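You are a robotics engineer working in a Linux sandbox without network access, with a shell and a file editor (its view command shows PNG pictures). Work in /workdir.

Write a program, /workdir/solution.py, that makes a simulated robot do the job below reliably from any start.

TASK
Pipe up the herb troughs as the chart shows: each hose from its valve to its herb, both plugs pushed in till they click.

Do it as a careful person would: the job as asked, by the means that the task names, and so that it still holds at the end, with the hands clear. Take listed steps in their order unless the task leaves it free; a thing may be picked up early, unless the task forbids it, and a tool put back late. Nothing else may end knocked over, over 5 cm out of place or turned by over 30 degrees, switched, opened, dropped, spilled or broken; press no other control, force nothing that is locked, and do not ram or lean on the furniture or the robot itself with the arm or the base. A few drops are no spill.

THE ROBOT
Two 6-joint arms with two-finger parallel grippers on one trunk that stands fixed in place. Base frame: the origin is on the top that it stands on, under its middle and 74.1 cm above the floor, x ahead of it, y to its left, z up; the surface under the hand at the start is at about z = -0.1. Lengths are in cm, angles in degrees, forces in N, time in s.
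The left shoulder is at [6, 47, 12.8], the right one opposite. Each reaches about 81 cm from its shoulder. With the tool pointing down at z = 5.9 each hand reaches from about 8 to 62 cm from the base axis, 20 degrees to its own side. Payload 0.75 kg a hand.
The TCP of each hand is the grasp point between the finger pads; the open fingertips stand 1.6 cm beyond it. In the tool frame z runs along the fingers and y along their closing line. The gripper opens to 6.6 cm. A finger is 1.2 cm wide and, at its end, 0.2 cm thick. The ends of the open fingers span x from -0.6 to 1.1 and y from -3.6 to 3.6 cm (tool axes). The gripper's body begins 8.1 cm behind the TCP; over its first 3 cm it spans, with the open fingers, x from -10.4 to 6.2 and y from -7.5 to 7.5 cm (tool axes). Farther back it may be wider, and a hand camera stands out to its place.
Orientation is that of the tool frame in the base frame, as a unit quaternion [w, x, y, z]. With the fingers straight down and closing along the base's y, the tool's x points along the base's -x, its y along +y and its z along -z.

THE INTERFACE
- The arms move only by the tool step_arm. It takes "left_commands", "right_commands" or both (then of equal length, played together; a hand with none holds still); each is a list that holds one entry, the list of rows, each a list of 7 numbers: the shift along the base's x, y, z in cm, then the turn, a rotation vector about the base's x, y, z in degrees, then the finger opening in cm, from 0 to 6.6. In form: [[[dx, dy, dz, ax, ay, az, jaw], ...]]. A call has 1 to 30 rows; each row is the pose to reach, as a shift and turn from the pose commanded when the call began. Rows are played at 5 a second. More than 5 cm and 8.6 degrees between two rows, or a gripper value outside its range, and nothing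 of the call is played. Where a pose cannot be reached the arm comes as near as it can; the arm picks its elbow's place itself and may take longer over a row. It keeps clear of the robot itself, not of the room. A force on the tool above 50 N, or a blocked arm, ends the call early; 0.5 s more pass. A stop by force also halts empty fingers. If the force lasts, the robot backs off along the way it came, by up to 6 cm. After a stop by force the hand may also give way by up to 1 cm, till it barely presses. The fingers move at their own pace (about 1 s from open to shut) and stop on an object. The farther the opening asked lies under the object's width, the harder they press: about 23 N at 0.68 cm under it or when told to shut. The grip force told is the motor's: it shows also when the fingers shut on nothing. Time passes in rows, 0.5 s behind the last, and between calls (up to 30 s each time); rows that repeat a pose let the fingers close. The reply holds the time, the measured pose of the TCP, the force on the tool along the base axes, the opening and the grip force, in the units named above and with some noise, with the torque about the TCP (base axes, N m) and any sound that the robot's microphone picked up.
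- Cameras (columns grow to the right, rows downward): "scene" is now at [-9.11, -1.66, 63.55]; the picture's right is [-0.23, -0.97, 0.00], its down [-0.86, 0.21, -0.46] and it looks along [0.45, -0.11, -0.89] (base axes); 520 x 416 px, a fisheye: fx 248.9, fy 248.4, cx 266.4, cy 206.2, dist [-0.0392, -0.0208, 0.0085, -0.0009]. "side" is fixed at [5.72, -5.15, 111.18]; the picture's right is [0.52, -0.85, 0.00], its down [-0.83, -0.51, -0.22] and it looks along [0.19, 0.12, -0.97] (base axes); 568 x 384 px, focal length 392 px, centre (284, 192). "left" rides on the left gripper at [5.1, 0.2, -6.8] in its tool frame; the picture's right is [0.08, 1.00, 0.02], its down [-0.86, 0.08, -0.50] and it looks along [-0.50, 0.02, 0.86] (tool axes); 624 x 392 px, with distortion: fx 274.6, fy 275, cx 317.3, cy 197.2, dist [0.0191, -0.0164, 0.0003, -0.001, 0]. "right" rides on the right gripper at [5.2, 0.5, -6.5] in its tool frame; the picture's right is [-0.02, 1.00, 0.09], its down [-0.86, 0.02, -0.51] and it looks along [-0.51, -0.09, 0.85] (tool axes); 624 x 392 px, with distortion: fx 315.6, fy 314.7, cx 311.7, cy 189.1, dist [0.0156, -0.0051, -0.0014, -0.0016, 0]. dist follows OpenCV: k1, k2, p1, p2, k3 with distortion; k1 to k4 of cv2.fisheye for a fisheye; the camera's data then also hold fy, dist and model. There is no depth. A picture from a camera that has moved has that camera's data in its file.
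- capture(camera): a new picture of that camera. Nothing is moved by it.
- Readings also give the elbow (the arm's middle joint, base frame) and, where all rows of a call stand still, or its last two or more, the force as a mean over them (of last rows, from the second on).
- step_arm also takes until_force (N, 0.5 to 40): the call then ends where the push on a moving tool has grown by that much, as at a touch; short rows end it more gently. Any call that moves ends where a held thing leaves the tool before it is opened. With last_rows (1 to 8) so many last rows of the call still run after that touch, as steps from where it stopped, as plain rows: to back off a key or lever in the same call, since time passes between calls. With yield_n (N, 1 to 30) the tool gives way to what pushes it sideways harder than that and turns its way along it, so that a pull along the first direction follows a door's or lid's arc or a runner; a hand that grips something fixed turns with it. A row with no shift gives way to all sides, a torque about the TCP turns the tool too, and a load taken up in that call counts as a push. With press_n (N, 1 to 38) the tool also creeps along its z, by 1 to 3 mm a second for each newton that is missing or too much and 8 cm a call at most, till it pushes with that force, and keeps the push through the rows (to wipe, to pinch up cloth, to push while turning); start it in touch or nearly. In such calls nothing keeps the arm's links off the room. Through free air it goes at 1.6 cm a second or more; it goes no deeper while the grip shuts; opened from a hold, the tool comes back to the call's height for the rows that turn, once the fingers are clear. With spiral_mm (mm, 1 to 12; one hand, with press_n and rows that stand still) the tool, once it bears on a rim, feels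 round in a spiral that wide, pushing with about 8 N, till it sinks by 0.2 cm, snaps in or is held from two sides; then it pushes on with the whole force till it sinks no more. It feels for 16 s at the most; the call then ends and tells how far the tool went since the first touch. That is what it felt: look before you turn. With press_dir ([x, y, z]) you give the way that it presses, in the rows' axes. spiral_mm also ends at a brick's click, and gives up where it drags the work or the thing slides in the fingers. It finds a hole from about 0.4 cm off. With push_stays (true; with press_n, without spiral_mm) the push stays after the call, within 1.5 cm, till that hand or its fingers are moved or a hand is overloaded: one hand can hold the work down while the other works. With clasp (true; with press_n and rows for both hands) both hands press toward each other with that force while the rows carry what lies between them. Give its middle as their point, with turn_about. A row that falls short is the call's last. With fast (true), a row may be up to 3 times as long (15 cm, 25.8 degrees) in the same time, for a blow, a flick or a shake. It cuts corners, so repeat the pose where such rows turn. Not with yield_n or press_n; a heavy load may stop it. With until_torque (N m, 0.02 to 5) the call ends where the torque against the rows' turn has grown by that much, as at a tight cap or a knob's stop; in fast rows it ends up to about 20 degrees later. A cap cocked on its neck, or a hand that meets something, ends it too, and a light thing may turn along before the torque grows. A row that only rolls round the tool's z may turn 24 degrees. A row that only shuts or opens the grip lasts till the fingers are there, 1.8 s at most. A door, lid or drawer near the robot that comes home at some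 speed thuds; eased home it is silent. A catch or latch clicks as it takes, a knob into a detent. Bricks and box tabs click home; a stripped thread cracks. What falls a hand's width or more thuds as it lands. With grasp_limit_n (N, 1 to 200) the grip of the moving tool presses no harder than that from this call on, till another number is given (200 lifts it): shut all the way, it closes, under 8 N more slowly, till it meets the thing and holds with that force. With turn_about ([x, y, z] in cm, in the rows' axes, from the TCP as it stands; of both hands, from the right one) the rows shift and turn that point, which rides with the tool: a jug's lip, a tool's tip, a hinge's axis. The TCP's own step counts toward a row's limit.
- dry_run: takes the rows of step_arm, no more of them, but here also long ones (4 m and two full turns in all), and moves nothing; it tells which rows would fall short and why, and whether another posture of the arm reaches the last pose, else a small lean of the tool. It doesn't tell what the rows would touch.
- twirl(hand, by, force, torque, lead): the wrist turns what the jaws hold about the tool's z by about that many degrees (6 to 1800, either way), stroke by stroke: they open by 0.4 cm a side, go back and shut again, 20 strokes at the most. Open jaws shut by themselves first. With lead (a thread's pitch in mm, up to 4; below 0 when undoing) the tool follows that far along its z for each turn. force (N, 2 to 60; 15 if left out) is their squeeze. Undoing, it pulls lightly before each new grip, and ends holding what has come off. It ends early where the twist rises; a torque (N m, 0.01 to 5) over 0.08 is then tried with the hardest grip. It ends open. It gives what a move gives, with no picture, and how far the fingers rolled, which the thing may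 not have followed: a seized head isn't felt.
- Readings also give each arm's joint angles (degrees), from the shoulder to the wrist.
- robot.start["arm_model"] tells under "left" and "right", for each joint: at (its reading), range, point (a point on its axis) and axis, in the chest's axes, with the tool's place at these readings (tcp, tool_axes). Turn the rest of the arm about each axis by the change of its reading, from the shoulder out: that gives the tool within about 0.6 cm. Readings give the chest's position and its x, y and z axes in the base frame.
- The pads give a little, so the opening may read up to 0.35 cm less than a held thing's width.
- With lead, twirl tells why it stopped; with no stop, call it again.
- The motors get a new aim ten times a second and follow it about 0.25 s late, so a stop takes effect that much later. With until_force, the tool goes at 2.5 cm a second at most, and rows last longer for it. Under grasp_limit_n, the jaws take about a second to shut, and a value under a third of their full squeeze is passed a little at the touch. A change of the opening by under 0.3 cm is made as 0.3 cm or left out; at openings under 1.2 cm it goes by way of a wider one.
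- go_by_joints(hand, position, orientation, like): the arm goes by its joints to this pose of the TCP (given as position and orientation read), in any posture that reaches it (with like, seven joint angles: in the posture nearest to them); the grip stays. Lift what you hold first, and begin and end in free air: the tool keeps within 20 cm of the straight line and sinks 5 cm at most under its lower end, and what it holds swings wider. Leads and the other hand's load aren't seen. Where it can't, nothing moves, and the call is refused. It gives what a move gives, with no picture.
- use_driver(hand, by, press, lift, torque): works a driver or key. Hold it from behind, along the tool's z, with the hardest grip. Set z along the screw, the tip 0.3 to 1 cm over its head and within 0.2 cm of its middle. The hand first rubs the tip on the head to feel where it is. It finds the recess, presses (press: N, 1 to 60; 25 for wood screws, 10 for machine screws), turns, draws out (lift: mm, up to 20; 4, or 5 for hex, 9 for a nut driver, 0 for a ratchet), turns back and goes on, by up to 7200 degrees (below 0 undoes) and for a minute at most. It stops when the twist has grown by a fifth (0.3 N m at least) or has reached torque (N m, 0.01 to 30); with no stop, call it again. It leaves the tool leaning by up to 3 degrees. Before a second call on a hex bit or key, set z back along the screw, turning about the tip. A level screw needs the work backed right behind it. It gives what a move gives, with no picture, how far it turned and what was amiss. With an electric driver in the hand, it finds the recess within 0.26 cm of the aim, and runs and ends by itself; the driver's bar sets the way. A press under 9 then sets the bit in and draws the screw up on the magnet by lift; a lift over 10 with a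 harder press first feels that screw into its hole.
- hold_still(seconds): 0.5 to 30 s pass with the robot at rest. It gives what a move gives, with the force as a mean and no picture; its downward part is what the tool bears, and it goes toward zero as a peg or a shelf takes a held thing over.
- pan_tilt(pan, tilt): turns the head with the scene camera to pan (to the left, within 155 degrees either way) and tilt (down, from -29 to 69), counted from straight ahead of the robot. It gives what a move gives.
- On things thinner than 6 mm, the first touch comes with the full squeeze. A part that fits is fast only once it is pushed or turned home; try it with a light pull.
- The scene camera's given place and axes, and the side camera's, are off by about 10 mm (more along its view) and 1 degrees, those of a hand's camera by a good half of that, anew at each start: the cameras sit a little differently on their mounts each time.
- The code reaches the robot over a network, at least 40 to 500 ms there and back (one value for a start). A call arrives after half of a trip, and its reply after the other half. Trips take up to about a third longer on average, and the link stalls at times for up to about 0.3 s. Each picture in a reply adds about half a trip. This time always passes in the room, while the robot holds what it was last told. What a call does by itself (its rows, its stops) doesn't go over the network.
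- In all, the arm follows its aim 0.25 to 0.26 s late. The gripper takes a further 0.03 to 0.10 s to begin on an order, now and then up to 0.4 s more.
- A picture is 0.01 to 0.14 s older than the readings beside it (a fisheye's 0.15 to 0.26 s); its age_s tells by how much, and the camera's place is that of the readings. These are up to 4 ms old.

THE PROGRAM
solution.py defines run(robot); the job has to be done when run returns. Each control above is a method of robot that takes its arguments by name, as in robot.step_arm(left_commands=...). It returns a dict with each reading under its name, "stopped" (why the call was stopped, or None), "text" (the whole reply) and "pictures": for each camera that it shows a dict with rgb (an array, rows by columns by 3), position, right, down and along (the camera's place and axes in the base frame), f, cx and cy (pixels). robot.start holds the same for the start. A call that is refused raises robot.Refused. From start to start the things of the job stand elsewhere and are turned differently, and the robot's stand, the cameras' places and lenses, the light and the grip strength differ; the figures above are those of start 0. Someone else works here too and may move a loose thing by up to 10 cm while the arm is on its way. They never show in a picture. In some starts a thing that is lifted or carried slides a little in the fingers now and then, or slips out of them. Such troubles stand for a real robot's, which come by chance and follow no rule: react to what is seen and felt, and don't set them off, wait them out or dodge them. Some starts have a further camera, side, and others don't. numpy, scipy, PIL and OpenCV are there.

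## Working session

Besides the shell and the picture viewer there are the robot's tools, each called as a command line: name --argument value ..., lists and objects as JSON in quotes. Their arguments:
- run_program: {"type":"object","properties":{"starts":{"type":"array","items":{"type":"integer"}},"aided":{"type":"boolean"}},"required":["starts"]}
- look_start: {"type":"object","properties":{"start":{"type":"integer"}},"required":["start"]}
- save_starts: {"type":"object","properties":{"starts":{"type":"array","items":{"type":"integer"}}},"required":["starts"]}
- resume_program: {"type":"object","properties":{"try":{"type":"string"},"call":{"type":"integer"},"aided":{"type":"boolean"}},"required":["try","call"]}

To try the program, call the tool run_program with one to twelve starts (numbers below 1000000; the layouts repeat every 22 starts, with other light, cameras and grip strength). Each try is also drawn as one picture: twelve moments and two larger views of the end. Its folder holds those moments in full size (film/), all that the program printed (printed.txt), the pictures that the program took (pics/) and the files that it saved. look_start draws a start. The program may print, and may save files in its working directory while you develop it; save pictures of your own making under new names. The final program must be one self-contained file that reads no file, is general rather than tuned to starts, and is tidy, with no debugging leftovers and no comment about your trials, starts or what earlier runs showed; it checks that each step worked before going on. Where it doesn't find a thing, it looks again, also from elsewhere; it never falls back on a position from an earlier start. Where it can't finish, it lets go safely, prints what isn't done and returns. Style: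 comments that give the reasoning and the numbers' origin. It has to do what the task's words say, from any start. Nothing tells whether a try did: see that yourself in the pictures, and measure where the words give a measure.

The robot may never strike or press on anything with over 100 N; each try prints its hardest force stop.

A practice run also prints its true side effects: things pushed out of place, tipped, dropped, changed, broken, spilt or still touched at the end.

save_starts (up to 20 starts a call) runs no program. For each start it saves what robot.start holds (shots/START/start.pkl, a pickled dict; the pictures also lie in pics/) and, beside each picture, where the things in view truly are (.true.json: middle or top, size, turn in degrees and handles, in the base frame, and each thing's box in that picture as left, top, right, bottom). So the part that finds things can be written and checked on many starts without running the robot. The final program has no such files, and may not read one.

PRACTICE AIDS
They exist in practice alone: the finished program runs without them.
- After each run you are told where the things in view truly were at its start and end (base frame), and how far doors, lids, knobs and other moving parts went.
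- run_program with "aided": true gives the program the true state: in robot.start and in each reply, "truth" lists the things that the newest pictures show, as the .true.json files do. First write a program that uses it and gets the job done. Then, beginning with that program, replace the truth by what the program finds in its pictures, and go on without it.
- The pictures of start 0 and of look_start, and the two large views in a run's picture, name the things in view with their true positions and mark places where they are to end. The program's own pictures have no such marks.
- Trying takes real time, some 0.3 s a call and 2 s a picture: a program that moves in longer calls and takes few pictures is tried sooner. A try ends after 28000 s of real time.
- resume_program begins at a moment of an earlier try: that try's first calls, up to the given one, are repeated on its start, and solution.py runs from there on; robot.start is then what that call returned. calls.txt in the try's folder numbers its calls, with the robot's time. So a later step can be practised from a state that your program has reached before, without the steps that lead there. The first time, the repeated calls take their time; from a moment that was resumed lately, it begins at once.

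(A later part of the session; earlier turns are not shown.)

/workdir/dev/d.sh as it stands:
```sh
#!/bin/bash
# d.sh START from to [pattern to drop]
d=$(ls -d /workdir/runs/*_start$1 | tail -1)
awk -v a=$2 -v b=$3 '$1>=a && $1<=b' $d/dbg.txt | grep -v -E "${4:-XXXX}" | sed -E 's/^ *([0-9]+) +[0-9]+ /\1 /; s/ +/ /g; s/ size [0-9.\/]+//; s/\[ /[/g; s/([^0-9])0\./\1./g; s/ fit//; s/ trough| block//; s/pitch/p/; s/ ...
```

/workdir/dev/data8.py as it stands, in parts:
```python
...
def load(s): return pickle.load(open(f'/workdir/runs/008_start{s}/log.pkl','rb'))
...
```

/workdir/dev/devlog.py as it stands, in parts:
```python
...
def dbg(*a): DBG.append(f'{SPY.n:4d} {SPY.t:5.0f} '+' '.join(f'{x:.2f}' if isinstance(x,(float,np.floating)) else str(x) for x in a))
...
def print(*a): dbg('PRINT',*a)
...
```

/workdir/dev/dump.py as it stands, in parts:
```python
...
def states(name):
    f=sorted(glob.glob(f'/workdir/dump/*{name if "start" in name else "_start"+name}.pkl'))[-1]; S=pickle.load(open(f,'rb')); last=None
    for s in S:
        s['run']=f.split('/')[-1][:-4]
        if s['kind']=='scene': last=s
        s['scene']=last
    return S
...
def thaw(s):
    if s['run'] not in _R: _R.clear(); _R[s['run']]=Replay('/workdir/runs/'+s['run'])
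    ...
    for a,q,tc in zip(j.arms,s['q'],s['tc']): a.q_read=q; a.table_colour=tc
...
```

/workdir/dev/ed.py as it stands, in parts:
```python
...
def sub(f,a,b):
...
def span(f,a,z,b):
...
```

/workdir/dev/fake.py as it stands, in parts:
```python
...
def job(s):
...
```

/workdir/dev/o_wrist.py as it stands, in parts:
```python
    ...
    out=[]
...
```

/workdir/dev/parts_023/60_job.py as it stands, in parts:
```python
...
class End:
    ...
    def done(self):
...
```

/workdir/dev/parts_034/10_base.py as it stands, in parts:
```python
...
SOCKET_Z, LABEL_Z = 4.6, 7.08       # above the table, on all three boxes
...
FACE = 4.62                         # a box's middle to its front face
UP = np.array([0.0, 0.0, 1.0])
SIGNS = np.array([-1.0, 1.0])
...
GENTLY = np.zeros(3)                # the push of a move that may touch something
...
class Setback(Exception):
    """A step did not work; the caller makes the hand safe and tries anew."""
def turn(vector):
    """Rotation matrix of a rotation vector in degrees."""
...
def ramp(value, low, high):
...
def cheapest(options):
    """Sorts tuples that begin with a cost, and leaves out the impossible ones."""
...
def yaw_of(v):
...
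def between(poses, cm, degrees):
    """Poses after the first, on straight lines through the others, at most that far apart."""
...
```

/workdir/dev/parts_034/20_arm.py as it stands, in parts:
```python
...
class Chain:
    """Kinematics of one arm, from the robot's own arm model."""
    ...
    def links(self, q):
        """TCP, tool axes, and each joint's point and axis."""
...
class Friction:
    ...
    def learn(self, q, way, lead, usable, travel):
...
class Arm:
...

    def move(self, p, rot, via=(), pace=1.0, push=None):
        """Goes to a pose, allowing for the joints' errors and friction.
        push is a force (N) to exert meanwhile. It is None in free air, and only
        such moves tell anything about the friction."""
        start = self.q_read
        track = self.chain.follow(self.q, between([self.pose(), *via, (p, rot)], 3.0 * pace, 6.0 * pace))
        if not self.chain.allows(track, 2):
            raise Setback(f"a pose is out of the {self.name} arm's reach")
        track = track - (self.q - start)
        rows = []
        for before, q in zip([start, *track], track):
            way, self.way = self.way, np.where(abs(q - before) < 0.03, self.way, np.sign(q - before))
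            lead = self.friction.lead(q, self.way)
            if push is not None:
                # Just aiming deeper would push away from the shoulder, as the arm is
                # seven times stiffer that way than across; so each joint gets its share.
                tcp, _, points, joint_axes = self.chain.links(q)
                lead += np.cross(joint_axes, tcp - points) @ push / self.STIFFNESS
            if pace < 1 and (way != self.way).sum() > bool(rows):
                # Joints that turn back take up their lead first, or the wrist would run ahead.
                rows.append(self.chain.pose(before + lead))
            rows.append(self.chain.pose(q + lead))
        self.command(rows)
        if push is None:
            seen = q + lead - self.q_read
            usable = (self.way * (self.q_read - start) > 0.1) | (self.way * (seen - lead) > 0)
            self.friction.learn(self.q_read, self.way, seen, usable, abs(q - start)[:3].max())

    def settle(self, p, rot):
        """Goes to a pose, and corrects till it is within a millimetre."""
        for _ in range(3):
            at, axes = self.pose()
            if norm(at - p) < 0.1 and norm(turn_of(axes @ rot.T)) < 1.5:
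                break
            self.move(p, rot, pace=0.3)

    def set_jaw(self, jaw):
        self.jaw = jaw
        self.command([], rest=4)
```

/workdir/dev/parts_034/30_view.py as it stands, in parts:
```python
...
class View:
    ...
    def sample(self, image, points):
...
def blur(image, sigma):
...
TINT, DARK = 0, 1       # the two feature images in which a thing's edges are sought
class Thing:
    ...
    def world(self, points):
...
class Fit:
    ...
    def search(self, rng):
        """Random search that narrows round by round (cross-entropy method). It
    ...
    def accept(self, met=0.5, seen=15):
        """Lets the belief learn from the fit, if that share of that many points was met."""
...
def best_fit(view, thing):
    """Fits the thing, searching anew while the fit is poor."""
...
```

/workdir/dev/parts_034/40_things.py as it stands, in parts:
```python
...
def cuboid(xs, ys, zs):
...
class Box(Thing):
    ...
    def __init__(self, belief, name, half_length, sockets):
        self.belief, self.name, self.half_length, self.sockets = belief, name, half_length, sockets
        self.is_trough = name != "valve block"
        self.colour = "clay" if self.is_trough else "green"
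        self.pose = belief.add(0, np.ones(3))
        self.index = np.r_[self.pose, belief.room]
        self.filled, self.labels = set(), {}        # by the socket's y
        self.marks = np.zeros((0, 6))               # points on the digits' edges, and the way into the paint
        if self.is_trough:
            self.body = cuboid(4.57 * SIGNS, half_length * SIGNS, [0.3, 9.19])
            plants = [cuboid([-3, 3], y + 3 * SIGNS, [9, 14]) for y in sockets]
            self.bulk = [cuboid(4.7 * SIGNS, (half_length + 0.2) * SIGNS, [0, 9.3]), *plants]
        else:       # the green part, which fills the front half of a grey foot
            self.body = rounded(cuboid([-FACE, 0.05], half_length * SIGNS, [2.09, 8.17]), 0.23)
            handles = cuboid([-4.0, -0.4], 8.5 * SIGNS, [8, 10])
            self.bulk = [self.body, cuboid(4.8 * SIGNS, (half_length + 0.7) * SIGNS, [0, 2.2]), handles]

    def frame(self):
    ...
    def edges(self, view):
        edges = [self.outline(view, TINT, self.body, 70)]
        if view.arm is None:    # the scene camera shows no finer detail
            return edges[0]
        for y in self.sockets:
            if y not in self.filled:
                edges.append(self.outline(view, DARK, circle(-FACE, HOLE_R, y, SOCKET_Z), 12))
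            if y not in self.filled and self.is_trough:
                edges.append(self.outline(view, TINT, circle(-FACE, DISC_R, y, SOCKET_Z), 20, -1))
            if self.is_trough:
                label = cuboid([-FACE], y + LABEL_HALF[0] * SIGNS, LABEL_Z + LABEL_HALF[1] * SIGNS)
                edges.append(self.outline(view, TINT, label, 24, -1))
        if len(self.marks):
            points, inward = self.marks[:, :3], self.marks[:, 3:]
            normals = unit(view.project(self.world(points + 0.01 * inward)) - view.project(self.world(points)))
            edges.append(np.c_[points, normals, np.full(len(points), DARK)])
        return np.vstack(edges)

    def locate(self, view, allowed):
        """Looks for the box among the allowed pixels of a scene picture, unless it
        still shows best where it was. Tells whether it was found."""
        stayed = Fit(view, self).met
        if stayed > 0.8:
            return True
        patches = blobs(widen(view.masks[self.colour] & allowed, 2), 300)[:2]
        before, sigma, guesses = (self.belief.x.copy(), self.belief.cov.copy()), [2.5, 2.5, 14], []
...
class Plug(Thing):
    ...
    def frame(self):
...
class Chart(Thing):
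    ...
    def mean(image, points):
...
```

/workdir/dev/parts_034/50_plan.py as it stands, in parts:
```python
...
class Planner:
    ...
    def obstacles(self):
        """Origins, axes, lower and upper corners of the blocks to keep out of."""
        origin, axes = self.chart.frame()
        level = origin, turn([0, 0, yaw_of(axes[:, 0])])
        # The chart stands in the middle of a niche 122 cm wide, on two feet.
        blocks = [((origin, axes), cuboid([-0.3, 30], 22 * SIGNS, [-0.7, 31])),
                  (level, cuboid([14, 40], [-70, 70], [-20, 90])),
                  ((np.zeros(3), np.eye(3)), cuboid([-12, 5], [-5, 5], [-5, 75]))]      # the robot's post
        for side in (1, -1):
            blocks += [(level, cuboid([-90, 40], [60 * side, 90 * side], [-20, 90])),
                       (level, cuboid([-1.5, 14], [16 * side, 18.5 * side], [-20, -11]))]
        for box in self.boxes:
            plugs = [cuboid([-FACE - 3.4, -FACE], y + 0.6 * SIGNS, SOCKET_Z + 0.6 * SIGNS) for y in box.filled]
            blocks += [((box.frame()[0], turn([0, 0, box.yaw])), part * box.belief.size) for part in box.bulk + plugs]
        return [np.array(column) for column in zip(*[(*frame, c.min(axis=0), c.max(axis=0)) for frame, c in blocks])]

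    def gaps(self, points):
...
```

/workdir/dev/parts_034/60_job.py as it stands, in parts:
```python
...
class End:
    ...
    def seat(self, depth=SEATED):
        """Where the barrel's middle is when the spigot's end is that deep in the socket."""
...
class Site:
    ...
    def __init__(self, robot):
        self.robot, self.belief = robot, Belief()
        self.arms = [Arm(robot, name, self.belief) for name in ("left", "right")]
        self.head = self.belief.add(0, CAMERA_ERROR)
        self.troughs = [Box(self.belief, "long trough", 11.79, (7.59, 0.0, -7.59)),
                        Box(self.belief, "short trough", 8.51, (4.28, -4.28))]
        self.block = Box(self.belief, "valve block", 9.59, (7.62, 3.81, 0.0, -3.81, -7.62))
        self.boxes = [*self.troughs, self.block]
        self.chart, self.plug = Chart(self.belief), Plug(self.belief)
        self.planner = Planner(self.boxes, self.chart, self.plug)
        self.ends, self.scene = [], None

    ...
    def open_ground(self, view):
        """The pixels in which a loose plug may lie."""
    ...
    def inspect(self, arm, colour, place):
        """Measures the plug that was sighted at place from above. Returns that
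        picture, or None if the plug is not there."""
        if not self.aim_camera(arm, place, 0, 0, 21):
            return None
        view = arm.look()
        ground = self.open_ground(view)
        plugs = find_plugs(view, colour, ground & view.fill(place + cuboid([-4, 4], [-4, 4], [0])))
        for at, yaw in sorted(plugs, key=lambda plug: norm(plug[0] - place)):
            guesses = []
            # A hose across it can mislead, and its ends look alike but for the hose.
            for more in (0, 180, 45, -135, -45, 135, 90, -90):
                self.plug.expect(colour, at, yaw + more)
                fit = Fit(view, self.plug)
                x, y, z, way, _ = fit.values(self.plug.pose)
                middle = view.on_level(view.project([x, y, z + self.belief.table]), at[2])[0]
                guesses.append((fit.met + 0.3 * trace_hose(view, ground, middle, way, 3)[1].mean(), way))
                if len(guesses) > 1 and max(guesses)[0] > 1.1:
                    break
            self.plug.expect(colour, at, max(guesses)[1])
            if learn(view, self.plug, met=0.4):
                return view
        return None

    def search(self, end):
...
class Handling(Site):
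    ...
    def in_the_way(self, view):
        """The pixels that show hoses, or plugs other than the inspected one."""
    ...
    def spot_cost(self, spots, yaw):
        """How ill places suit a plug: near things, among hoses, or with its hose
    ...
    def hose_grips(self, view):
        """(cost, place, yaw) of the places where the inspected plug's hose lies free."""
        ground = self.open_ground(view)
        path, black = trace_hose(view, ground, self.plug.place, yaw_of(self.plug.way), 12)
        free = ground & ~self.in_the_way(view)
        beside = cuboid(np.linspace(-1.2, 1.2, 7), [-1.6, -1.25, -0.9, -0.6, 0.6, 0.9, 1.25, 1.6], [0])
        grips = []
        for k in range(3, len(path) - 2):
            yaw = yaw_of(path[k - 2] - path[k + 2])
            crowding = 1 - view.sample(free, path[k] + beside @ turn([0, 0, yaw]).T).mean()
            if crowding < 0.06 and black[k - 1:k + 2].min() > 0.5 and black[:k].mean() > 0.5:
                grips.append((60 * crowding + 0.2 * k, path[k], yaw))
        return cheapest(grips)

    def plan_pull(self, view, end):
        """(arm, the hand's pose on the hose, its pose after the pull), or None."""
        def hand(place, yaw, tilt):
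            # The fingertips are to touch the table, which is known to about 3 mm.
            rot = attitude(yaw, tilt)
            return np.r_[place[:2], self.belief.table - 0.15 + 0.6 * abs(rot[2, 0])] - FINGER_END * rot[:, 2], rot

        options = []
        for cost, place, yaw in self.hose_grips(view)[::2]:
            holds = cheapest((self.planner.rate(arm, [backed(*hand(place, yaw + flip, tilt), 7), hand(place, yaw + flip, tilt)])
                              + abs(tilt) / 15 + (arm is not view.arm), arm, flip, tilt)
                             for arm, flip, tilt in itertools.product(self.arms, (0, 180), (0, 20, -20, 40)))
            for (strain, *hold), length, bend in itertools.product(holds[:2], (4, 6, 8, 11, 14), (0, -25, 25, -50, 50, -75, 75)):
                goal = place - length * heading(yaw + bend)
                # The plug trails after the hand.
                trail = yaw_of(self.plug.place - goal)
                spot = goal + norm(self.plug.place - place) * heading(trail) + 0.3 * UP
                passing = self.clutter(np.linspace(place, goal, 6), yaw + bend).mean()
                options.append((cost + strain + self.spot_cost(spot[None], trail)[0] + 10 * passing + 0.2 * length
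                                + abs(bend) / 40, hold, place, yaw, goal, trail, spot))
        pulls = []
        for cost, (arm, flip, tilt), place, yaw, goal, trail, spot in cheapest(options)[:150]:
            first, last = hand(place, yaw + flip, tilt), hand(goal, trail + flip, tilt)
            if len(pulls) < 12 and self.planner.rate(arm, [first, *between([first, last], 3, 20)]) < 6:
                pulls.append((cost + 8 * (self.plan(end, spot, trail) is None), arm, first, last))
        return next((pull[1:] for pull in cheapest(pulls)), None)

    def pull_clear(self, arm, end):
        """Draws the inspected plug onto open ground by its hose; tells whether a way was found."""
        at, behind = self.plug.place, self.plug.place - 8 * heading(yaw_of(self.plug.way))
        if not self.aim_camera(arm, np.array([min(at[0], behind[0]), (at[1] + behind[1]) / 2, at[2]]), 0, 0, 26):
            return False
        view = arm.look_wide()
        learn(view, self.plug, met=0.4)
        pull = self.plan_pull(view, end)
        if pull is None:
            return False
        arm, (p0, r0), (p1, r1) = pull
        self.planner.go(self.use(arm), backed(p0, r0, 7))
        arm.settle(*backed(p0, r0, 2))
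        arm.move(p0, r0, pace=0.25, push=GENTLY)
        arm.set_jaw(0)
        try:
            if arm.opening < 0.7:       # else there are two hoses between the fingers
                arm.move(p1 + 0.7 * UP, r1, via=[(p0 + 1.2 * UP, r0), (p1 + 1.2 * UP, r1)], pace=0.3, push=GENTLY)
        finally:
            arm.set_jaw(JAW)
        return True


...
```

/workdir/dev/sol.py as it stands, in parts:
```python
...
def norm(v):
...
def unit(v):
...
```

```bash
cd /workdir/dev && python3 - <<'E'
from o_wrist import *
np.set_printoptions(precision=1,suppress=True,linewidth=200)
for s in (36,40,34):
    D=pickle.load(open(f'/workdir/runs/034_start{s}/log.pkl','rb')); T=pickle.load(open(f'/workdir/dump/tug_034_start{s}.tug','rb'))
    ch={a:Chain(D['start']['arm_model'][a],np.array(D['start']['chest position'])) for a in('left','right')}
    for n,a,ctx,dq,q,d in T:
        if 'pull_clear' in ctx[:2] and ctx[0] in('settle','pull_clear') and (s!=36 and ctx[0]!='settle' or s==36 and n>420):
            o=D['log'][n-1]['o']; F=np.array(o[a+'_contact_force']); M=100*np.array(o[a+'_moment'])
            tcp,_,P,A=ch[a].links(np.array(o[a+'_joint angles'])[Chain.JOINTS]); tau=np.cross(A,tcp-P)@F+A@M
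            print(s,n,a[0],ctx[0][:4],'tau',tau.round(0),'Kdq',(dq*[270,270,270,90,90,40]).round(0),'F',F,'d',d)
print([k for k in o if k!='truth'])
E
```

```text
36 421 r sett tau [-39. -95.  21.  -6.  34.   4.] Kdq [  2. -18.  -4.   7. -19.   7.] F [-1.1 -3.2  2. ] d [-0.2 -0.  -0.2]
36 422 r sett tau [-21. 147. -50.  -7. -94.  -2.] Kdq [-18. -17. -17.   3.  -6.   4.] F [ 3.1  4.  -4. ] d [0.  0.1 0.1]
36 423 r pull tau [  58. -249. -215.    6.  -35.   -1.] Kdq [-36.   3.  68.  -1.  -2.  -2.] F [0.7 3.4 5.1] d [ 0.1  0.  -1.9]
36 425 r pull tau [  51. -204. -177.    4.  -23.    0.] Kdq [  3.  51. -39.  29.  35.  -3.] F [0.1 2.9 4.4] d [-5.4  2.2  0.6]
36 488 l sett tau [ -25. -278. -226.  -20.  -63.    1.] Kdq [  2. -77. 138.  18. -62.   2.] F [ 2.2 -4.1  4.7] d [-0.  -0.1 -5.1]
36 489 l sett tau [  66. -141. -513.    8. -422.   -6.] Kdq [  16.  -13. -124.   -2.   29.   -0.] F [  7.7 -21.   -1. ] d [-0.  -0.1  0. ]
36 490 l sett tau [-47. 208.  13. -13. -86.  -1.] Kdq [-32. -43.  39. -12. -18.  -6.] F [ 2.8 -4.5 -4.3] d [-0.  -0.1  0.3]
36 491 l pull tau [  55. -834. -633.    8. -166.   -1.] Kdq [ -1.  60.  56.  -2. -22.   0.] F [  3.2 -10.2  13.6] d [ 0.2  0.  -1.9]
36 493 l pull tau [  -0. -248. -189.  -14.  -33.   -6.] Kdq [-32.  61. -75.   0.  13.  -1.] F [ 0.9 -3.   4.5] d [-7.9 -1.   0.4]
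36 698 l sett tau [ -38. -246. -196.  -10.  -37.    3.] Kdq [  10.  130. -171.    1.   48.   -3.] F [ 2.2 -2.2  4.6] d [-0.3 -0.  -4.5]
36 699 l sett tau [-18. 183. 499.   2. 332.  -2.] Kdq [-10.  21. -43.   3.  13.  -6.] F [-9.  14.7 -0.6] d [-0.  -0.1 -0.1]
36 700 l pull tau [ -73. -218.  129.  -14.  191.    3.] Kdq [ -4.  12.  74. -10. -24.  14.] F [-4.7  9.8  6. ] d [ 0. -0. -2.]
36 702 l pull tau [-565. -248. -402. -246. -146.  -17.] Kdq [524. -40. 228. 193.  11.  16.] F [16.8 -1.   4.3] d [-11.5   8.1   0.5]
40 179 r pull tau [  42. -548. -374.   27.   25.   -6.] Kdq [ 33.  84.  91. -18. -72.   2.] F [-0.4  1.1 17.2] d [-0.  -0.1 -2. ]
40 181 r pull tau [ -22. -133. -161.   -9.   -5.    1.] Kdq [-21.  -9. -16.  20.   6. -11.] F [1.7 1.  5.6] d [-6.7 -4.5  0.4]
40 255 r pull tau [   8. -503. -357.   12.    6.   -7.] Kdq [ 31.  70.  64.  19. -46.   7.] F [ 1.   1.5 14. ] d [ 0. -0. -2.]
40 257 r pull tau [ -34. -183. -264.  -15.  -53.   -2.] Kdq [ 59.  -6.  79.   6. -26.  13.] F [3.2 3.  5.7] d [-5.1 -6.2  0.4]
40 391 r pull tau [  18. -446. -335.    8.  -40.   -3.] Kdq [  8.  -2. 108.   4. -46.  -3.] F [2.1 3.4 9. ] d [ 0.   0.1 -2.1]
40 393 r pull tau [-854. -315. -225. -313.   -8.   -9.] Kdq [ 770.  142. -181.  188.   51.   16.] F [17.5 -6.3  7.2] d [-10.6   3.    0.5]
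40 603 l pull tau [  34. -515. -365.   13.   -6.   -3.] Kdq [ 22. 109. -54.   2.  14.   9.] F [ 0.5 -2.7 12.7] d [-0.   0.  -1.9]
40 605 l pull tau [ -50. -193. -172.  -26.  -16.   -2.] Kdq [-4.  1.  6.  3.  9.  1.] F [ 1.8 -2.   4.6] d [-7.  -3.9  0.5]
40 680 l pull tau [  -3. -456. -316.   13.   18.    1.] Kdq [-12.  45.  85.  -2. -44.  -2.] F [ 0.6 -1.2 13.4] d [ 0.  0. -2.]
40 682 l pull tau [ -13. -110.  -39.  -14.   41.   -1.] Kdq [ 30. -63.  18.  13.  -7.  -7.] F [0.1 0.7 3.8] d [-2.  -3.4  0.5]
40 718 l pull tau [ -53. -409. -287.  -15.   18.    0.] Kdq [ -7.  33. 102. -10. -33.  11.] F [ 1.9 -0.2 12.3] d [-0.  0. -2.]
40 720 l pull tau [-502. -246. -190. -228.    2.   -5.] Kdq [502.  81. -71. 162.  38.   8.] F [12.4  2.9  6.3] d [-6.6 -8.7  0.5]
34 271 r pull tau [ -34. -228. -242.  -14.  -27.   -1.] Kdq [ -5.  79.  10.  39. -24. -12.] F [2.6 1.9 7. ] d [ 0.   0.1 -2. ]
34 273 r pull tau [ -26. -157. -187.  -20.  -17.   -3.] Kdq [-74.  95. -26.  11. -12.  -8.] F [1.6 1.9 5.8] d [-11.1  -0.2   0.5]
34 586 r pull tau [ -33. -415. -333.  -20.  -39.   -0.] Kdq [-29.  -0.  57. -12. -14.  -4.] F [3.1 2.5 9.1] d [-0.1  0.  -2. ]
34 588 r pull tau [-1439.  -272.   170.  -562.   292.   -12.] Kdq [1914.    9. -152.  243. -105.   18.] F [ 20.2 -24.9   9.4] d [-9.1 10.5  0.6]
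['stopped', 'time', 'left_position', 'left_orientation', 'left_contact_force', 'left_mean force', 'left_moment', 'left_opening', 'left_gripper_force', 'left_joint angles', 'left_elbow', 'right_position', 'right_orientation', 'right_contact_force', 'right_mean force', 'right_moment', 'right_opening', 'right_gripper_force', 'right_joint angles', 'right_elbow', "right joints allow a turn about the tool's z of", 'chest position', 'chest axes', 'head pan, tilt']
```

```bash
cd /workdir/dev && cat > o_tug2.py <<'E'
from sol import *
import pickle,glob,collections,sys
np.set_printoptions(precision=1,suppress=True,linewidth=200)
K=np.array([270,270,270,90,90,40]); by=collections.defaultdict(list)
S=pickle.load(open('/workdir/shots/0/start.pkl','rb')); ch={a:Chain(S['arm_model'][a],np.array(S['chest position'])) for a in('left','right')}
for f in sorted(glob.glob('/workdir/dump/*.tug')):
    s=f.split('start')[1][:-4]
    for n,a,ctx,dq,q,d in pickle.load(open(f,'rb')):
        if s in('39','42') and n>700: continue
        c='/'.join(x for x in ctx[:2] if x not in('work','fetch'))
        if c=='pull_clear': c+='H' if np.linalg.norm(d[:2])>3 else 'V'
        tcp,_,P,A=ch[a].links(q); F=np.linalg.lstsq(np.cross(A,tcp-P)/K[:,None],dq,rcond=None)[0]
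        by[c].append((F[:2]@unit(d[:2]) if norm(d[:2])>2 else norm(F[:2]),s,n,norm(np.radians(dq)@np.cross(A,tcp-P))))
for c,L in by.items():
    if not any(k in c for k in('pull','lift','go/','grip','carry','line')): continue
    v=np.array([l[0] for l in L]); print(f'{c:22s}',len(v),np.percentile(v,[50,90,99]),' '.join(f'{l[1]}@{l[2]}:{l[0]:.1f}' for l in sorted(L,key=lambda l:-l[0])[:12 if 'H' in c else 4]))
L=by['settle/grip']+by['settle/pull_clear']; print(' '.join(f'{l[1]}@{l[2]}:{l[3]:.1f}' for l in L if l[3]>.5))
E
python3 o_tug2.py
```

```text
go/park                360 [-0.2  0.8  1.6] 23@254:2.8 41@870:2.3 27@674:1.9 43@161:1.6
go/grip                241 [-0.2  1.1  3.6] 23@516:4.1 39@119:4.1 41@875:3.6 40@265:3.5
grip                   834 [0.7 2.1 4.9] 36@679:9.5 23@366:7.6 38@521:6.5 23@420:6.5
settle/grip            425 [0.8 2.3 5.4] 23@370:8.5 36@681:7.7 42@525:6.7 36@682:5.8
lift                   453 [1.  2.6 5.2] 42@366:6.5 41@187:6.2 41@268:5.8 30@164:5.4
go/connect             175 [0.1 1.6 3.7] 22@255:12.4 43@313:5.7 25@538:3.0 39@393:2.9
line_up/connect        954 [0.9 2.2 4.1] 31@243:5.8 27@141:5.2 40@743:5.0 31@137:4.9
let_go/leave           166 [0.6 1.5 2.5] 29@401:3.2 42@348:2.9 38@502:2.3 42@157:2.2
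carry_to_free_spot/lay_down 26 [0.1 1.2 9.1] 22@257:11.6 31@667:1.6 23@529:1.4 37@678:1.0
let_go/lay_down        61 [0.3 1.7 4.6] 22@259:5.5 39@364:3.9 41@339:2.9 23@531:2.8
aim_camera/pull_clear  57 [-0.1  0.8  1.2] 38@273:1.2 22@679:1.1 31@53:1.1 42@165:0.9
go/pull_clear          45 [0.2 1.1 1.4] 31@57:1.5 32@347:1.4 29@581:1.2 41@351:1.2
settle/pull_clear      100 [0.8 1.5 2.2] 32@168:2.4 36@488:2.2 41@656:2.2 31@755:2.0
pull_clearV            44 [0.8 1.7 2.5] 40@179:2.8 40@255:2.1 34@271:2.1 37@124:2.1
pull_clearH            43 [ 0.3  8.6 20.4] 34@588:25.3 22@551:13.6 40@393:13.4 40@720:8.7 31@759:8.6 38@717:8.3 38@677:7.9 36@702:7.6 41@660:3.4 30@591:1.3 31@63:1.2 36@425:1.0
23@370:0.6 23@594:0.6 36@681:1.2 36@682:1.2 36@683:1.2 30@431:0.6
```

```bash
cd /workdir && dev/d.sh 38 664 671; python3 dev/replay.py 38 235 236
```

```text
664 CANDS p234 wl(36,2,110)
664 FETCH the white plug at the long [35.91 1.64 .43]
666 p235 Plug ok .42/52 z5.2 err [-4.19 7.88 -3.54] y 9 p -1/1
666 WAY white p235 [.78 2.5 5.75 . ]
670 p236 Plug ok .47/60 z3.3 err [-4.36 7.8 -2.99] y 9 p -1/1
670 PULL p236 the white plug at the long ('left', array([31.07, -1.23, 1.09]), array([25.64, -3.79, 1.09]))
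671 moveerr l [.26 -.45 .6 ] dq [-.03 .07 -1.26 .02 -.07 -.14] q [63. 42. 53. . 84. 88.]
```

View /workdir/view/a.png

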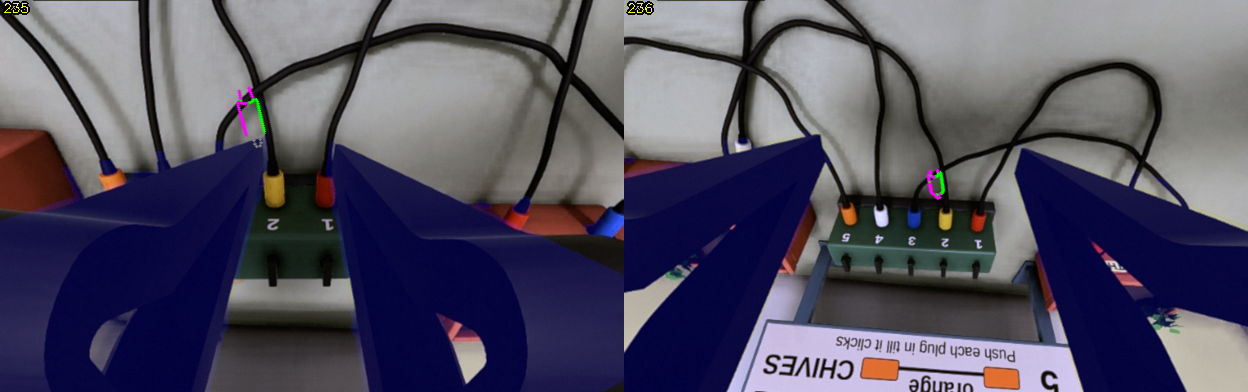

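```bash
cd /workdir && for d in runs/03[34]_*; do grep -B1 " WAY " $d/dbg.txt | grep " fit " | sed "s|^|${d: -2} |"; done | awk '{print $8,$9,$1"@"$2,$5}' | sort | head -24 | tr '\n' ';'; cd dev; cat > o_w.py <<'E'
from dump import *
rows=[]
for f in sorted(glob.glob('/workdir/dump/0*.pkl')):
    r=f.split('start')[1][:-4]
    for s in states(r):
        if s['kind']!='pull' or (r in('39','42','41','23') and s['n']>720): continue
        j,v=thaw(s); g=j.open_ground(v); path,black=s['path']; free=g&~j.in_the_way(v)
        B=cuboid([-.25,0,.25],np.arange(-1.6,1.65,.1),[0])
        w=[3.3*(1-v.sample(free,path[k]+B@turn([0,0,yaw_of(path[k-2]-path[k+2])]).T).mean()) for k in range(2,len(path)-2)]
        k=s['r'] and int(norm(path-(s['r'][1][0]+1.6*s['r'][1][1][:,2])).argmin())
        print(f"{r}@{s['n']}",k,' '.join(f'{10*x:.0f}' for x in w))
E
python3 o_w.py
```

```text
0.42/52 z5.2 38@666 p235;0.42/69 z0.8 27@615 p220;0.43/68 z0.7 22@266 p98;0.43/68 z1.0 27@600 p214;0.59/68 z0.9 22@539 p196;0.60/68 z1.7 22@559 p199;0.62/65 z0.8 27@534 p190;0.63/68 z0.9 40@689 p233;0.66/68 z0.7 42@581 p207;0.67/69 z0.4 30@580 p209;0.67/69 z0.6 25@457 p162;0.67/69 z0.6 39@1166 p421;0.69/67 z1.7 34@595 p211;0.69/68 z0.4 30@559 p200;0.74/68 z0.7 36@271 p95;0.74/68 z1.1 22@678 p241;0.74/69 z0.7 40@671 p230;0.77/66 z0.5 31@590 p208;0.78/67 z0.5 38@584 p206;0.78/68 z0.5 27@474 p169;0.78/68 z0.9 39@1474 p532;0.79/67 z0.4 38@612 p215;0.79/67 z0.6 31@611 p217;0.80/69 z0.6 40@710 p242;22@270 None 6 6 6 6 6 5 6 7 12 22 29 33 33 33 33 33 33 33 33 33 33
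22@543 8 26 24 20 13 5 5 5 5 5 5 5 5 5 5 5 5 5 5 4 5 5
22@682 7 6 6 5 5 5 5 4 5 5 4 5 5 5 5 4 5 5 4 5 5 5
23@695 None 11 11 11 11 11 11 11 11 11 12 13 22 24 12 12 12 12 11 11 12 11
23@704 None 11 11 12 12 11 11 12 12 11 12 13 23 23 12 11 11 12 12 11 12 11
25@461 5 6 5 5 5 5 5 5 5 5 5 5 4 5 5 5 4 4 5 5 5 4
25@591 7 8 5 5 5 5 5 5 5 5 5 5 5 5 5 5 5 5 5 5 16 32
31@56 3 9 8 7 7 6 6 6 6 5 5 5 5 5 5 5 5 5 5 5 5 5
31@472 7 5 5 5 5 5 5 5 5 5 5 5 5 5 5 5 5 5 5 5 5 5
31@615 3 6 5 5 5 5 5 5 5 5 5 5 9 14 15 15 7 5 5 5 5 5
31@750 5 7 7 8 8 8 8 9 15 16 15 15 6 5 5 5 5 4 4 4 4 4
27@619 17 10 10 12 12 13 13 13 12 11 11 9 8 6 5 5 5 5 5 5 5 5
29@482 6 6 5 4 4 4 4 4 4 4 4 4 4 4 4 9 13 12 9 8 6 5
29@579 5 19 6 5 5 4 5 4 4 4 4 4 4 4 4 4 4 4 4 4 4 4
30@203 8 8 14 15 17 7 5 5 4 5 4 4 4 4 4 4 4 4 4 4 4 4
30@429 5 10 5 5 4 4 5 5 4 4 4 5 4 4 4 4 4 4 4 4 4 4
30@584 9 5 5 5 5 5 4 4 4 4 4 4 4 4 4 4 4 4 4 4 4 4
32@165 4 6 5 5 5 5 5 4 5 5 5 5 5 5 4 4 5 5 5 5 5 5
32@346 3 4 4 4 4 4 4 3 3 4 4 3 3 4 4 4 4 4 4 4 4 4
32@414 5 15 7 5 5 5 5 5 5 5 5 5 5 5 5 4 4 4 5 5 5 5
34@267 12 6 17 26 10 5 5 5 5 4 5 4 4 4 5 4 4 4 4 4 4 4
34@581 14 6 6 16 13 15 13 8 6 5 4 4 4 4 4 5 5 11 16 11 13 11
36@179 4 6 6 5 5 5 5 5 5 5 5 5 5 5 5 5 5 5 4 5 5 5
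36@275 8 19 15 8 5 5 5 5 5 5 5 5 5 5 5 5 5 5 5 5 5 5
36@339 8 19 17 10 7 6 5 5 5 5 5 5 5 5 5 5 5 4 5 5 5 5
36@418 4 6 5 5 5 5 5 5 5 5 5 5 5 5 5 5 5 5 5 5 5 5
36@485 11 21 21 23 24 24 17 9 7 6 6 6 6 6 6 5 5 5 5 5 5 5
36@693 12 18 16 17 21 25 27 13 9 7 6 6 5 5 5 5 5 5 5 5 5 5
37@119 14 20 20 18 17 13 12 13 11 11 10 9 9 9 9 10 10 9 9 9 9 9
37@418 7 14 18 9 5 5 4 4 4 4 4 4 4 4 4 4 4 4 4 4 4 4
37@714 11 9 8 8 12 15 12 6 4 4 4 4 4 4 4 4 4 4 4 4 4 4
38@276 5 14 6 6 6 5 4 4 5 5 5 5 5 5 5 4 5 5 5 5 4 5
38@588 None 13 13 13 14 14 14 14 14 14 14 14 14 14 15 19 21 24 18 10 10 8
38@616 None 13 13 13 13 13 14 14 14 14 14 13 13 13 14 19 31 23 10 10 10 9
38@635 None 13 13 13 13 14 14 14 14 14 14 14 14 14 13 20 31 20 11 11 9 8
38@651 None 13 13 13 14 14 14 14 14 14 14 14 13 13 14 19 30 22 11 10 10 8
38@670 6 6 7 6 6 7 8 8 7 7 6 5 5 5 5 5 5 5 5 5 5 5
38@711 12 14 14 13 13 23 25 12 10 10 9 8 8 9 9 10 11 11 11 7 5 5
40@175 9 12 18 16 17 11 5 5 5 5 5 5 5 5 5 5 5 4 4 4 5 5
40@252 9 19 16 10 7 6 5 5 5 5 5 5 5 5 5 5 5 5 5 5 5 5
40@388 4 6 6 5 5 5 6 11 13 11 14 12 5 5 5 5 5 5 4 5 5 5
40@598 10 18 14 11 15 16 7 5 5 5 5 5 5 5 5 5 5 5 6 5 5 5
40@675 14 12 12 11 9 7 8 12 14 9 5 5 5 5 4 5 4 4 5 5 5 5
40@714 3 6 6 6 7 9 12 13 12 11 13 9 5 5 5 5 5 5 5 5 5 5
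41@228 None 19 19 18 18 18 19 20 19 17 14 14 14 13 12 12 13 11 11 10 10 10
41@350 16 8 7 8 8 8 7 7 6 5 5 5 5 5 5 5 5 5 5 5 5 5
41@521 None 18 14 12 13 11 11 10 11 11 11 10 15 28 25 23 16 11 10 11 9 7
41@619 None 11 10 10 10 10 10 11 14 24 27 24 21 14 11 10 8 10 13 10 7 5
41@651 19 25 27 28 27 17 11 11 11 11 11 8 7 11 13 8 5 5 5 5 5 5
41@695 3 5 5 5 5 5 5 5 5 5 5 5 5 5 5 5 5 5 5 5 5 5
42@168 12 8 12 14 13 15 12 5 5 4 4 5 5 4 4 4 4 4 4 4 4 4
42@585 3 7 6 7 8 9 10 12 12 11 10 8 5 5 4 4 4 4 4 4 5 4
43@230 3 5 5 5 5 5 5 4 5 4 4 5 4 4 4 5 6 8 10 10 10 14
43@497 9 14 16 12 9 6 5 4 4 4 4 4 4 4 4 4 4 4 4 4 4 4
```

```bash
cd /workdir/dev; cat > o_w.py <<'E'
from dump import *
for f in sorted(glob.glob('/workdir/dump/0*.pkl')):
    r=f.split('start')[1][:-4]; o=[]
    for s in states(r):
        if s['kind']!='way' or s['colour']!='white' or (r in('39','42','41','23') and s['n']>720): continue
        j,v=thaw(s); P=j.plug.world(cuboid([-1,-.5,0,.5,1],[-.35,0,.35],[0]))
        t=v.rgb[...,2]; m=v.masks['white']&j.open_ground(v); ar=cv2.blur(m*t,(121,121))/(cv2.blur(np.float32(m),(121,121))+1e-3)
        o.append(f"{np.median(v.sample(t,P)):.2f}/{v.sample(ar,P).mean():.2f}")
    print(r,*o)
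E
python3 o_w.py
```

```text
22 1.36/0.93 1.58/0.97 1.51/0.97 1.62/0.98 1.55/0.94
23 1.93/0.89 1.77/0.97
25 1.59/0.97 1.65/1.00
31 1.81/1.01 1.96/1.13
35 1.86/0.99 1.80/0.98
27 1.62/0.94 1.60/0.95 1.61/0.95 1.64/0.93
29 1.59/0.83 1.67/1.03 1.56/0.98 1.48/0.98
30 1.64/1.01 1.73/0.99
32 1.75/0.93 1.85/0.96
34 2.32/0.96 2.23/0.93
36 1.91/1.05 1.89/1.05
37 1.85/0.95 1.84/1.01 1.93/0.98
38 1.91/1.01 1.66/0.97 1.72/0.98 1.74/0.99 1.72/0.99 0.81/0.94 1.75/1.00 1.77/1.01 1.82/0.95
40 2.31/1.04 2.25/1.05 2.23/0.97 2.00/0.90
41 1.47/0.96 1.52/0.85 1.18/0.79 1.54/0.95 1.51/0.88
42 1.51/0.94 1.53/0.96 1.63/0.93 1.65/0.93
43 1.74/0.95 1.81/0.96
```

```bash
cd /workdir/dev; cat o_dump.py | head -30; cat > o_w.py <<'E'
import re,glob,numpy as np
from fake import *
rows=[]
for d in sorted(glob.glob('/workdir/runs/03[34]_*')):
    s=int(d.split('start')[1]); J=job(s%22); E={e.colour[0]+e.box.name[0]:e for e in J.ends}; last=None; done=None
    for l in open(d+'/dbg.txt'):
        if 'CANDS' in l:
            C={m[1]:np.array(list(map(float,m[2].split(',')))) for m in re.finditer(r'(\w\w)\(([^)]*)\)',l)}
            if done and last and done in last:
                o=[k for k in last if k[0]==done[0] and k!=done]
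                if o and o[0] in C:
                    p1,p2,q2=last[done][:2],last[o[0]][:2],C[o[0]][:2]; se=E[done].seat()[:2]
                    g=J.planner.gaps(np.array([[*p2,.5],[*q2,.5]]))
                    rows.append((norm(se-p2),f"{s}{done} sp{norm(p1-p2):.0f}>{norm(se-p2):.0f} g{g[0]:.0f}>{g[1]:.0f} y{C[o[0]][2]:.0f}",done[1]=='v',*g))
            last=C; done=None
        m=re.search(r'FETCH the (\w)\w+ plug at the (\w)',l)
        if m: cur=m[1]+m[2]
        if 'work_in -> True' in l: done=cur
print(' | '.join(r[1] for r in sorted(rows)))
for v in(0,1): print(v,np.percentile([r[3:] for r in rows if r[2]==v],[0,10,50],axis=0).round(1).tolist(),sum(r[2]==v for r in rows))
E
python3 o_w.py
```

```text
"""o_dump.py RUNDIR: pickles the job (with its view) at every scene look, way_in and pull into dump/"""
import sys,os,copy; sys.path.insert(0,'/workdir/dev')
from replay import *
d=rundir(sys.argv[1]); m=module(d+'/solution.py'); out=[]
def state(j,view,kind,**more):
    out.append(dict(kind=kind,n=m.SPY.n,pic=m.SPY.pic,x=j.belief.x.copy(),cov=j.belief.cov.astype(np.float64),arm=view.arm and view.arm.name,q=[a.q_read.copy() for a in j.arms],tc=[a.table_colour for a in j.arms],p=view.p,rot=view.rot,
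      ends=[(e.colour,j.boxes.index(e.box),e.y,e.filled,e.setbacks) for e in j.ends],colour=j.plug.colour,truth=m.SPY.truth,**more))
m.hook(m.Job,'candidates',after=lambda r,j:state(j,j.scene,'scene'))
m.hook(m.Job,'way_in',after=lambda r,j,v:state(j,v,'way',r=r))
m.hook(m.Job,'plan_pull',after=lambda r,j,v,e:state(j,v,'pull',r=r and (r[0].name,r[1],r[2]),end=j.ends.index(e),path=m.trace_hose(v,j.open_ground(v),j.plug.place,m.yaw_of(j.plug.way),12)))
try: m.run(Replay(d,330))
except Done: pass
os.makedirs('/workdir/dump',exist_ok=True); pickle.dump(out,open('/workdir/dump/'+d.split('/')[-1]+'.pkl','wb')); print(d[-11:],len(out),end='; ')
25ol sp4>5 g6>4 y-30 | 25rs sp5>6 g6>5 y40 | 25yv sp11>8 g8>9 y30 | 40ol sp12>9 g8>6 y0 | 27ol sp7>9 g6>5 y20 | 41ol sp14>9 g10>9 y-20 | 30yv sp11>9 g10>9 y-20 | 42ol sp5>9 g7>5 y10 | 37yv sp7>10 g11>7 y-20 | 29yl sp10>10 g7>4 y0 | 37bs sp11>10 g6>3 y-10 | 34yv sp10>11 g11>4 y-30 | 27rs sp5>11 g5>7 y70 | 22wv sp4>12 g11>9 y-40 | 38ol sp2>12 g11>8 y10 | 37ol sp3>13 g12>8 y50 | 32yv sp11>13 g9>7 y-20 | 36yv sp12>13 g11>6 y-20 | 42rs sp11>13 g11>4 y-10 | 43yv sp10>14 g14>10 y-20 | 43rs sp11>14 g12>10 y-50 | 40yv sp13>14 g7>6 y-10 | 31ol sp8>15 g11>6 y40 | 30rs sp11>15 g2>3 y40 | 29bv sp12>15 g9>5 y40 | 29ol sp13>16 g15>12 y30 | 23yv sp10>16 g9>8 y-10 | 41rs sp13>16 g17>6 y50 | 23ol sp20>16 g12>12 y50 | 42yv sp10>16 g11>11 y10 | 38wv sp14>16 g4>7 y110 | 23wv sp8>16 g7>4 y-40 | 35bv sp15>16 g14>11 y40 | 36wv sp9>17 g8>5 y-20 | 25wl sp9>17 g13>11 y20 | 36rs sp10>17 g17>3 y-40 | 41yl sp11>17 g8>8 y0 | 23rs sp7>17 g4>7 y80 | 36bv sp15>17 g17>14 y40 | 31yv sp13>18 g14>7 y-40 | 42bv sp14>18 g18>15 y50 | 38yv sp10>18 g10>9 y-30 | 35rs sp12>18 g16>14 y-30 | 27yv sp14>18 g4>4 y-20 | 29rv sp11>19 g8>7 y50 | 36ov sp11>19 g12>13 y-40 | 42wv sp7>19 g6>7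 y80 | 22yl sp7>19 g5>9 y40 | 35wv sp11>19 g6>5 y-30 | 30bs sp9>19 g11>9 y-40 | 40wl sp16>19 g14>13 y60 | 25bv sp11>20 g16>14 y70 | 35ol sp5>20 g13>6 y70 | 39ol sp8>20 g10>8 y30 | 22rs sp8>20 g13>4 y0 | 37wl sp15>20 g9>10 y60 | 41wl sp9>20 g17>13 y30 | 34wl sp11>21 g9>13 y40 | 27bv sp8>21 g11>10 y40 | 32wv sp9>21 g16>10 y-80 | 32ol sp22>21 g4>4 y50 | 39bv sp10>22 g5>3 y-140 | 35yl sp13>22 g3>7 y20 | 43wl sp6>22 g14>14 y30 | 31bs sp9>22 g19>18 y-50 | 30ol sp18>22 g16>15 y50 | 34bs sp11>22 g12>11 y-40 | 40rv sp17>23 g5>6 y40 | 30wl sp14>24 g13>12 y40 | 38bs sp16>24 g14>14 y-50 | 40bv sp13>24 g18>16 y50 | 31wv sp7>25 g11>10 y-80 | 32bs sp17>25 g14>14 y-50 | 27wv sp11>26 g6>5 y150 | 39wl sp18>26 g2>4 y10 | 34ov sp8>27 g15>13 y-60 | 39yl sp11>27 g11>14 y30 | 37rv sp24>29 g17>17 y80 | 43bv sp25>30 g22>21 y100 | 32rv sp14>30 g24>22 y90 | 23bv sp18>31 g19>20 y120 | 38rv sp19>32 g22>22 y60 | 22bs sp12>32 g15>10 y-110 | 29wl sp16>35 g7>7 y50 | 34rv sp9>36 g9>6 y10 | 22ov sp18>37 g18>15 y-50 | 43ov sp13>37 g14>11 y-100 | 31rv sp17>39 g11>9 y70 | 41bs sp17>49 g12>18 y-80
0 [[1.6, 2.7], [4.8, 3.8], [11.1, 8.3]] 46
1 [[4.0, 3.1], [6.1, 4.9], [11.0, 9.1]] 43
```

```bash
cd /workdir && cat dev/ed.py && diff -rq parts dev/parts_034; python3 - <<'E'
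import sys; sys.path.insert(0,'dev'); from ed import *
# --- arm
sub(20,'''    def move(self, p, rot, via=(), pace=1.0, push=None):
        """Goes to a pose, allowing for the joints' errors and friction.
        push is a force (N) to exert meanwhile. It is None in free air, and only
        such moves tell anything about the friction."""''','''    def give(self, q):
        """The degrees by which each joint gives way to a newton at the fingers, along x, y and z."""
        tcp, _, points, axes = self.chain.links(q)
        return np.cross(axes, tcp - points) / self.STIFFNESS[:, None]

    def move(self, p, rot, via=(), pace=1.0, push=None):
        """Goes to a pose, allowing for the joints' errors and friction.
        push is a force (N) to exert meanwhile. It is None in free air, and only
        such moves tell anything about the friction. Returns the force that holds
        the fingers back, judged by how far the joints stay behind."""''')
sub(20,'''                tcp, _, points, joint_axes = self.chain.links(q)
                lead += np.cross(joint_axes, tcp - points) @ push / self.STIFFNESS
''','''                lead += self.give(q) @ push
''')
sub(20,'''abs(q - start)[:3].max())

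''','''abs(q - start)[:3].max())
        return np.linalg.lstsq(self.give(q), q - self.q_read, rcond=None)[0]

    def tow(self, poses, step, most, push=None):
        """Goes through the poses in steps, but turns back where a hose holds the fingers
        with over most N: it would drag a box along. A free move reads up to 2 N, seldom
        more, so a second reading has to agree. Tells whether it got through."""
        steps = [self.pose(), *between([self.pose(), *poses], step, 30)]
        for before, pose in zip(steps, steps[1:]):
            way = unit(pose[0] - before[0]) * [1, 1, 0]
            if all(self.move(*pose, push=push) @ way > most for _ in range(2)):
                self.move(*before, push=GENTLY)
                return False
        return True

''')
sub(20,'''            self.move(p, rot, pace=0.3)
''','''            self.move(p, rot, pace=0.3)
            if norm(self.pose()[0] - p) > 0.9:      # a free arm misses by 0.6 cm at most
                raise Setback("something is in the hand's way")
''')
# --- occlusion
sub(40,'''        self.filled, self.labels = set(), {}        # by the socket's y
''','''        self.filled, self.labels = set(), {}        # by the socket's y
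        self.others = []                            # the boxes that may stand in front of it
''')
sub(40,'''            edges.append(np.c_[points, normals, np.full(len(points), DARK)])
        return np.vstack(edges)
''','''            edges.append(np.c_[points, normals, np.full(len(points), DARK)])
        edges = np.vstack(edges)
        sight_lines = np.linspace(view.p, self.world(edges[:, :3]), 25)
        return edges[~np.any([box.contains(sight_lines) for box in self.others], axis=(0, 1))]

    def contains(self, points):
        origin, axes = self.frame()
        local = (points - origin) @ np.linalg.inv(axes).T
        return ((local > self.body.min(axis=0)) & (local < self.body.max(axis=0))).all(axis=-1)
''')
sub(60,'''        self.boxes = [*self.troughs, self.block]
''','''        self.boxes = [*self.troughs, self.block]
        for box, other in itertools.permutations(self.boxes, 2):
            box.others.append(other)
''')
# --- phantom
sub(60,'''            if learn(view, self.plug, met=0.4):
                return view
        return None
''','''            # On bare table between hoses the fit has to stray far to meet any edges.
            fit = best_fit(view, self.plug)
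            if norm(fit.z) < 3.5 and fit.accept(met=0.4):
                return view
        return None
''')
# --- hanging hoses
sub(50,'''            plugs = [cuboid([-FACE - 3.4, -FACE], y + 0.6 * SIGNS, SOCKET_Z + 0.6 * SIGNS) for y in box.filled]
''','''            # Behind a plug that is in, the hose is still stiff where it begins to droop.
            plugs = [cuboid([-FACE - length, -FACE], y + radius * SIGNS, SOCKET_Z - droop + radius * SIGNS)
                     for y in box.filled for length, radius, droop in ((3.4, 0.6, 0), (6, 0.3, 0.5))]
''')
# --- hose grips
span(60,"        free = ground & ~self.in_the_way(view)\n","    def plan_pull",'''        taken, across = ~ground | self.in_the_way(view), cuboid([-0.25, 0, 0.25], np.arange(-1.6, 1.65, 0.1), [0])
        yaws = [yaw_of(way) for way in -ndimage.uniform_filter1d(np.gradient(path, axis=0), 3, axis=0)]
        widths = np.array([3.3 * view.sample(taken, at + across @ turn([0, 0, yaw]).T).mean() for at, yaw in zip(path, yaws)])
        grips = []
        for k in range(3, len(path) - 2):
            # A hose alone measures up to 0.6 cm. One that runs close beside it comes along,
            # and one that crosses farther back gets in the fingers' way.
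            width, crossed = widths[k - 2:k + 3].max(), widths[k:k + 12].max() > 0.9
            if width < 1.5 and black[k - 1:k + 2].min() > 0.5 and black[:k].mean() > 0.5:
                grips.append((20 * ramp(width, 0.55, 1.0) + 10 * crossed + 0.2 * k, path[k], yaws[k]))
        return cheapest(grips)[:12]

''')
sub(60,'''"""(cost, place, yaw) of the places where the inspected plug's hose lies free."""''','''"""(cost, place, yaw) of the best places to take the inspected plug's hose."""''')
sub(60,"yaw_of(self.plug.way), 12)","yaw_of(self.plug.way), 14)")
sub(60,'''                options.append((cost + strain + self.spot_cost(spot[None], trail)[0] + 10 * passing + 0.2 * length
                                + abs(bend) / 40, hold, place, yaw, goal, trail, spot))''','''                taut = max(self.planner.span(goal) + norm(spot - goal) - 33, 0)
                options.append((cost + strain + self.spot_cost(spot[None], trail)[0] + 20 * passing + taut + 0.2 * length
                                + abs(bend) / 40, hold, place, yaw, goal, trail, spot))''')
sub(60,'''            if arm.opening < 0.7:       # else there are two hoses between the fingers
                arm.move(p1 + 0.7 * UP, r1, via=[(p0 + 1.2 * UP, r0), (p1 + 1.2 * UP, r1)], pace=0.3, push=GENTLY)
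''','''            arm.tow([(p0 + UP, r0), (p1 + UP, r1)], step=1.3, most=2.5, push=GENTLY)
''')
E
grep -n "def hose_grips" -A20 parts/60_job.py
```

```text
import glob
def sub(f,a,b):
    f=glob.glob(f'/workdir/parts/{f}*.py')[0] if isinstance(f,int) else f
    s=open(f).read(); assert s.count(a)==1,(f,s.count(a),a); open(f,'w').write(s.replace(a,b))
def span(f,a,z,b):
    "replace from a up to (not including) z; z None = to the end"
    f=glob.glob(f'/workdir/parts/{f}*.py')[0] if isinstance(f,int) else f
    s=open(f).read(); assert s.count(a)==1,(f,s.count(a),a); i=s.index(a); j=len(s) if z is None else s.index(z,i+1)
    open(f,'w').write(s[:i]+b+s[j:])
443:    def hose_grips(self, view):
444-        """(cost, place, yaw) of the best places to take the inspected plug's hose."""
445-        ground = self.open_ground(view)
446-        path, black = trace_hose(view, ground, self.plug.place, yaw_of(self.plug.way), 14)
447-        taken, across = ~ground | self.in_the_way(view), cuboid([-0.25, 0, 0.25], np.arange(-1.6, 1.65, 0.1), [0])
448-        yaws = [yaw_of(way) for way in -ndimage.uniform_filter1d(np.gradient(path, axis=0), 3, axis=0)]
449-        widths = np.array([3.3 * view.sample(taken, at + across @ turn([0, 0, yaw]).T).mean() for at, yaw in zip(path, yaws)])
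450-        grips = []
451-        for k in range(3, len(path) - 2):
452-            # A hose alone measures up to 0.6 cm. One that runs close beside it comes along,
453-            # and one that crosses farther back gets in the fingers' way.
454-            width, crossed = widths[k - 2:k + 3].max(), widths[k:k + 12].max() > 0.9
455-            if width < 1.5 and black[k - 1:k + 2].min() > 0.5 and black[:k].mean() > 0.5:
456-                grips.append((20 * ramp(width, 0.55, 1.0) + 10 * crossed + 0.2 * k, path[k], yaws[k]))
457-        return cheapest(grips)[:12]
458-
459-    def plan_pull(self, view, end):
460-        """(arm, the hand's pose on the hose, its pose after the pull), or None."""
461-        def hand(place, yaw, tilt):
462-            # The fingertips are to touch the table, which is known to about 3 mm.
463-            rot = attitude(yaw, tilt)
```

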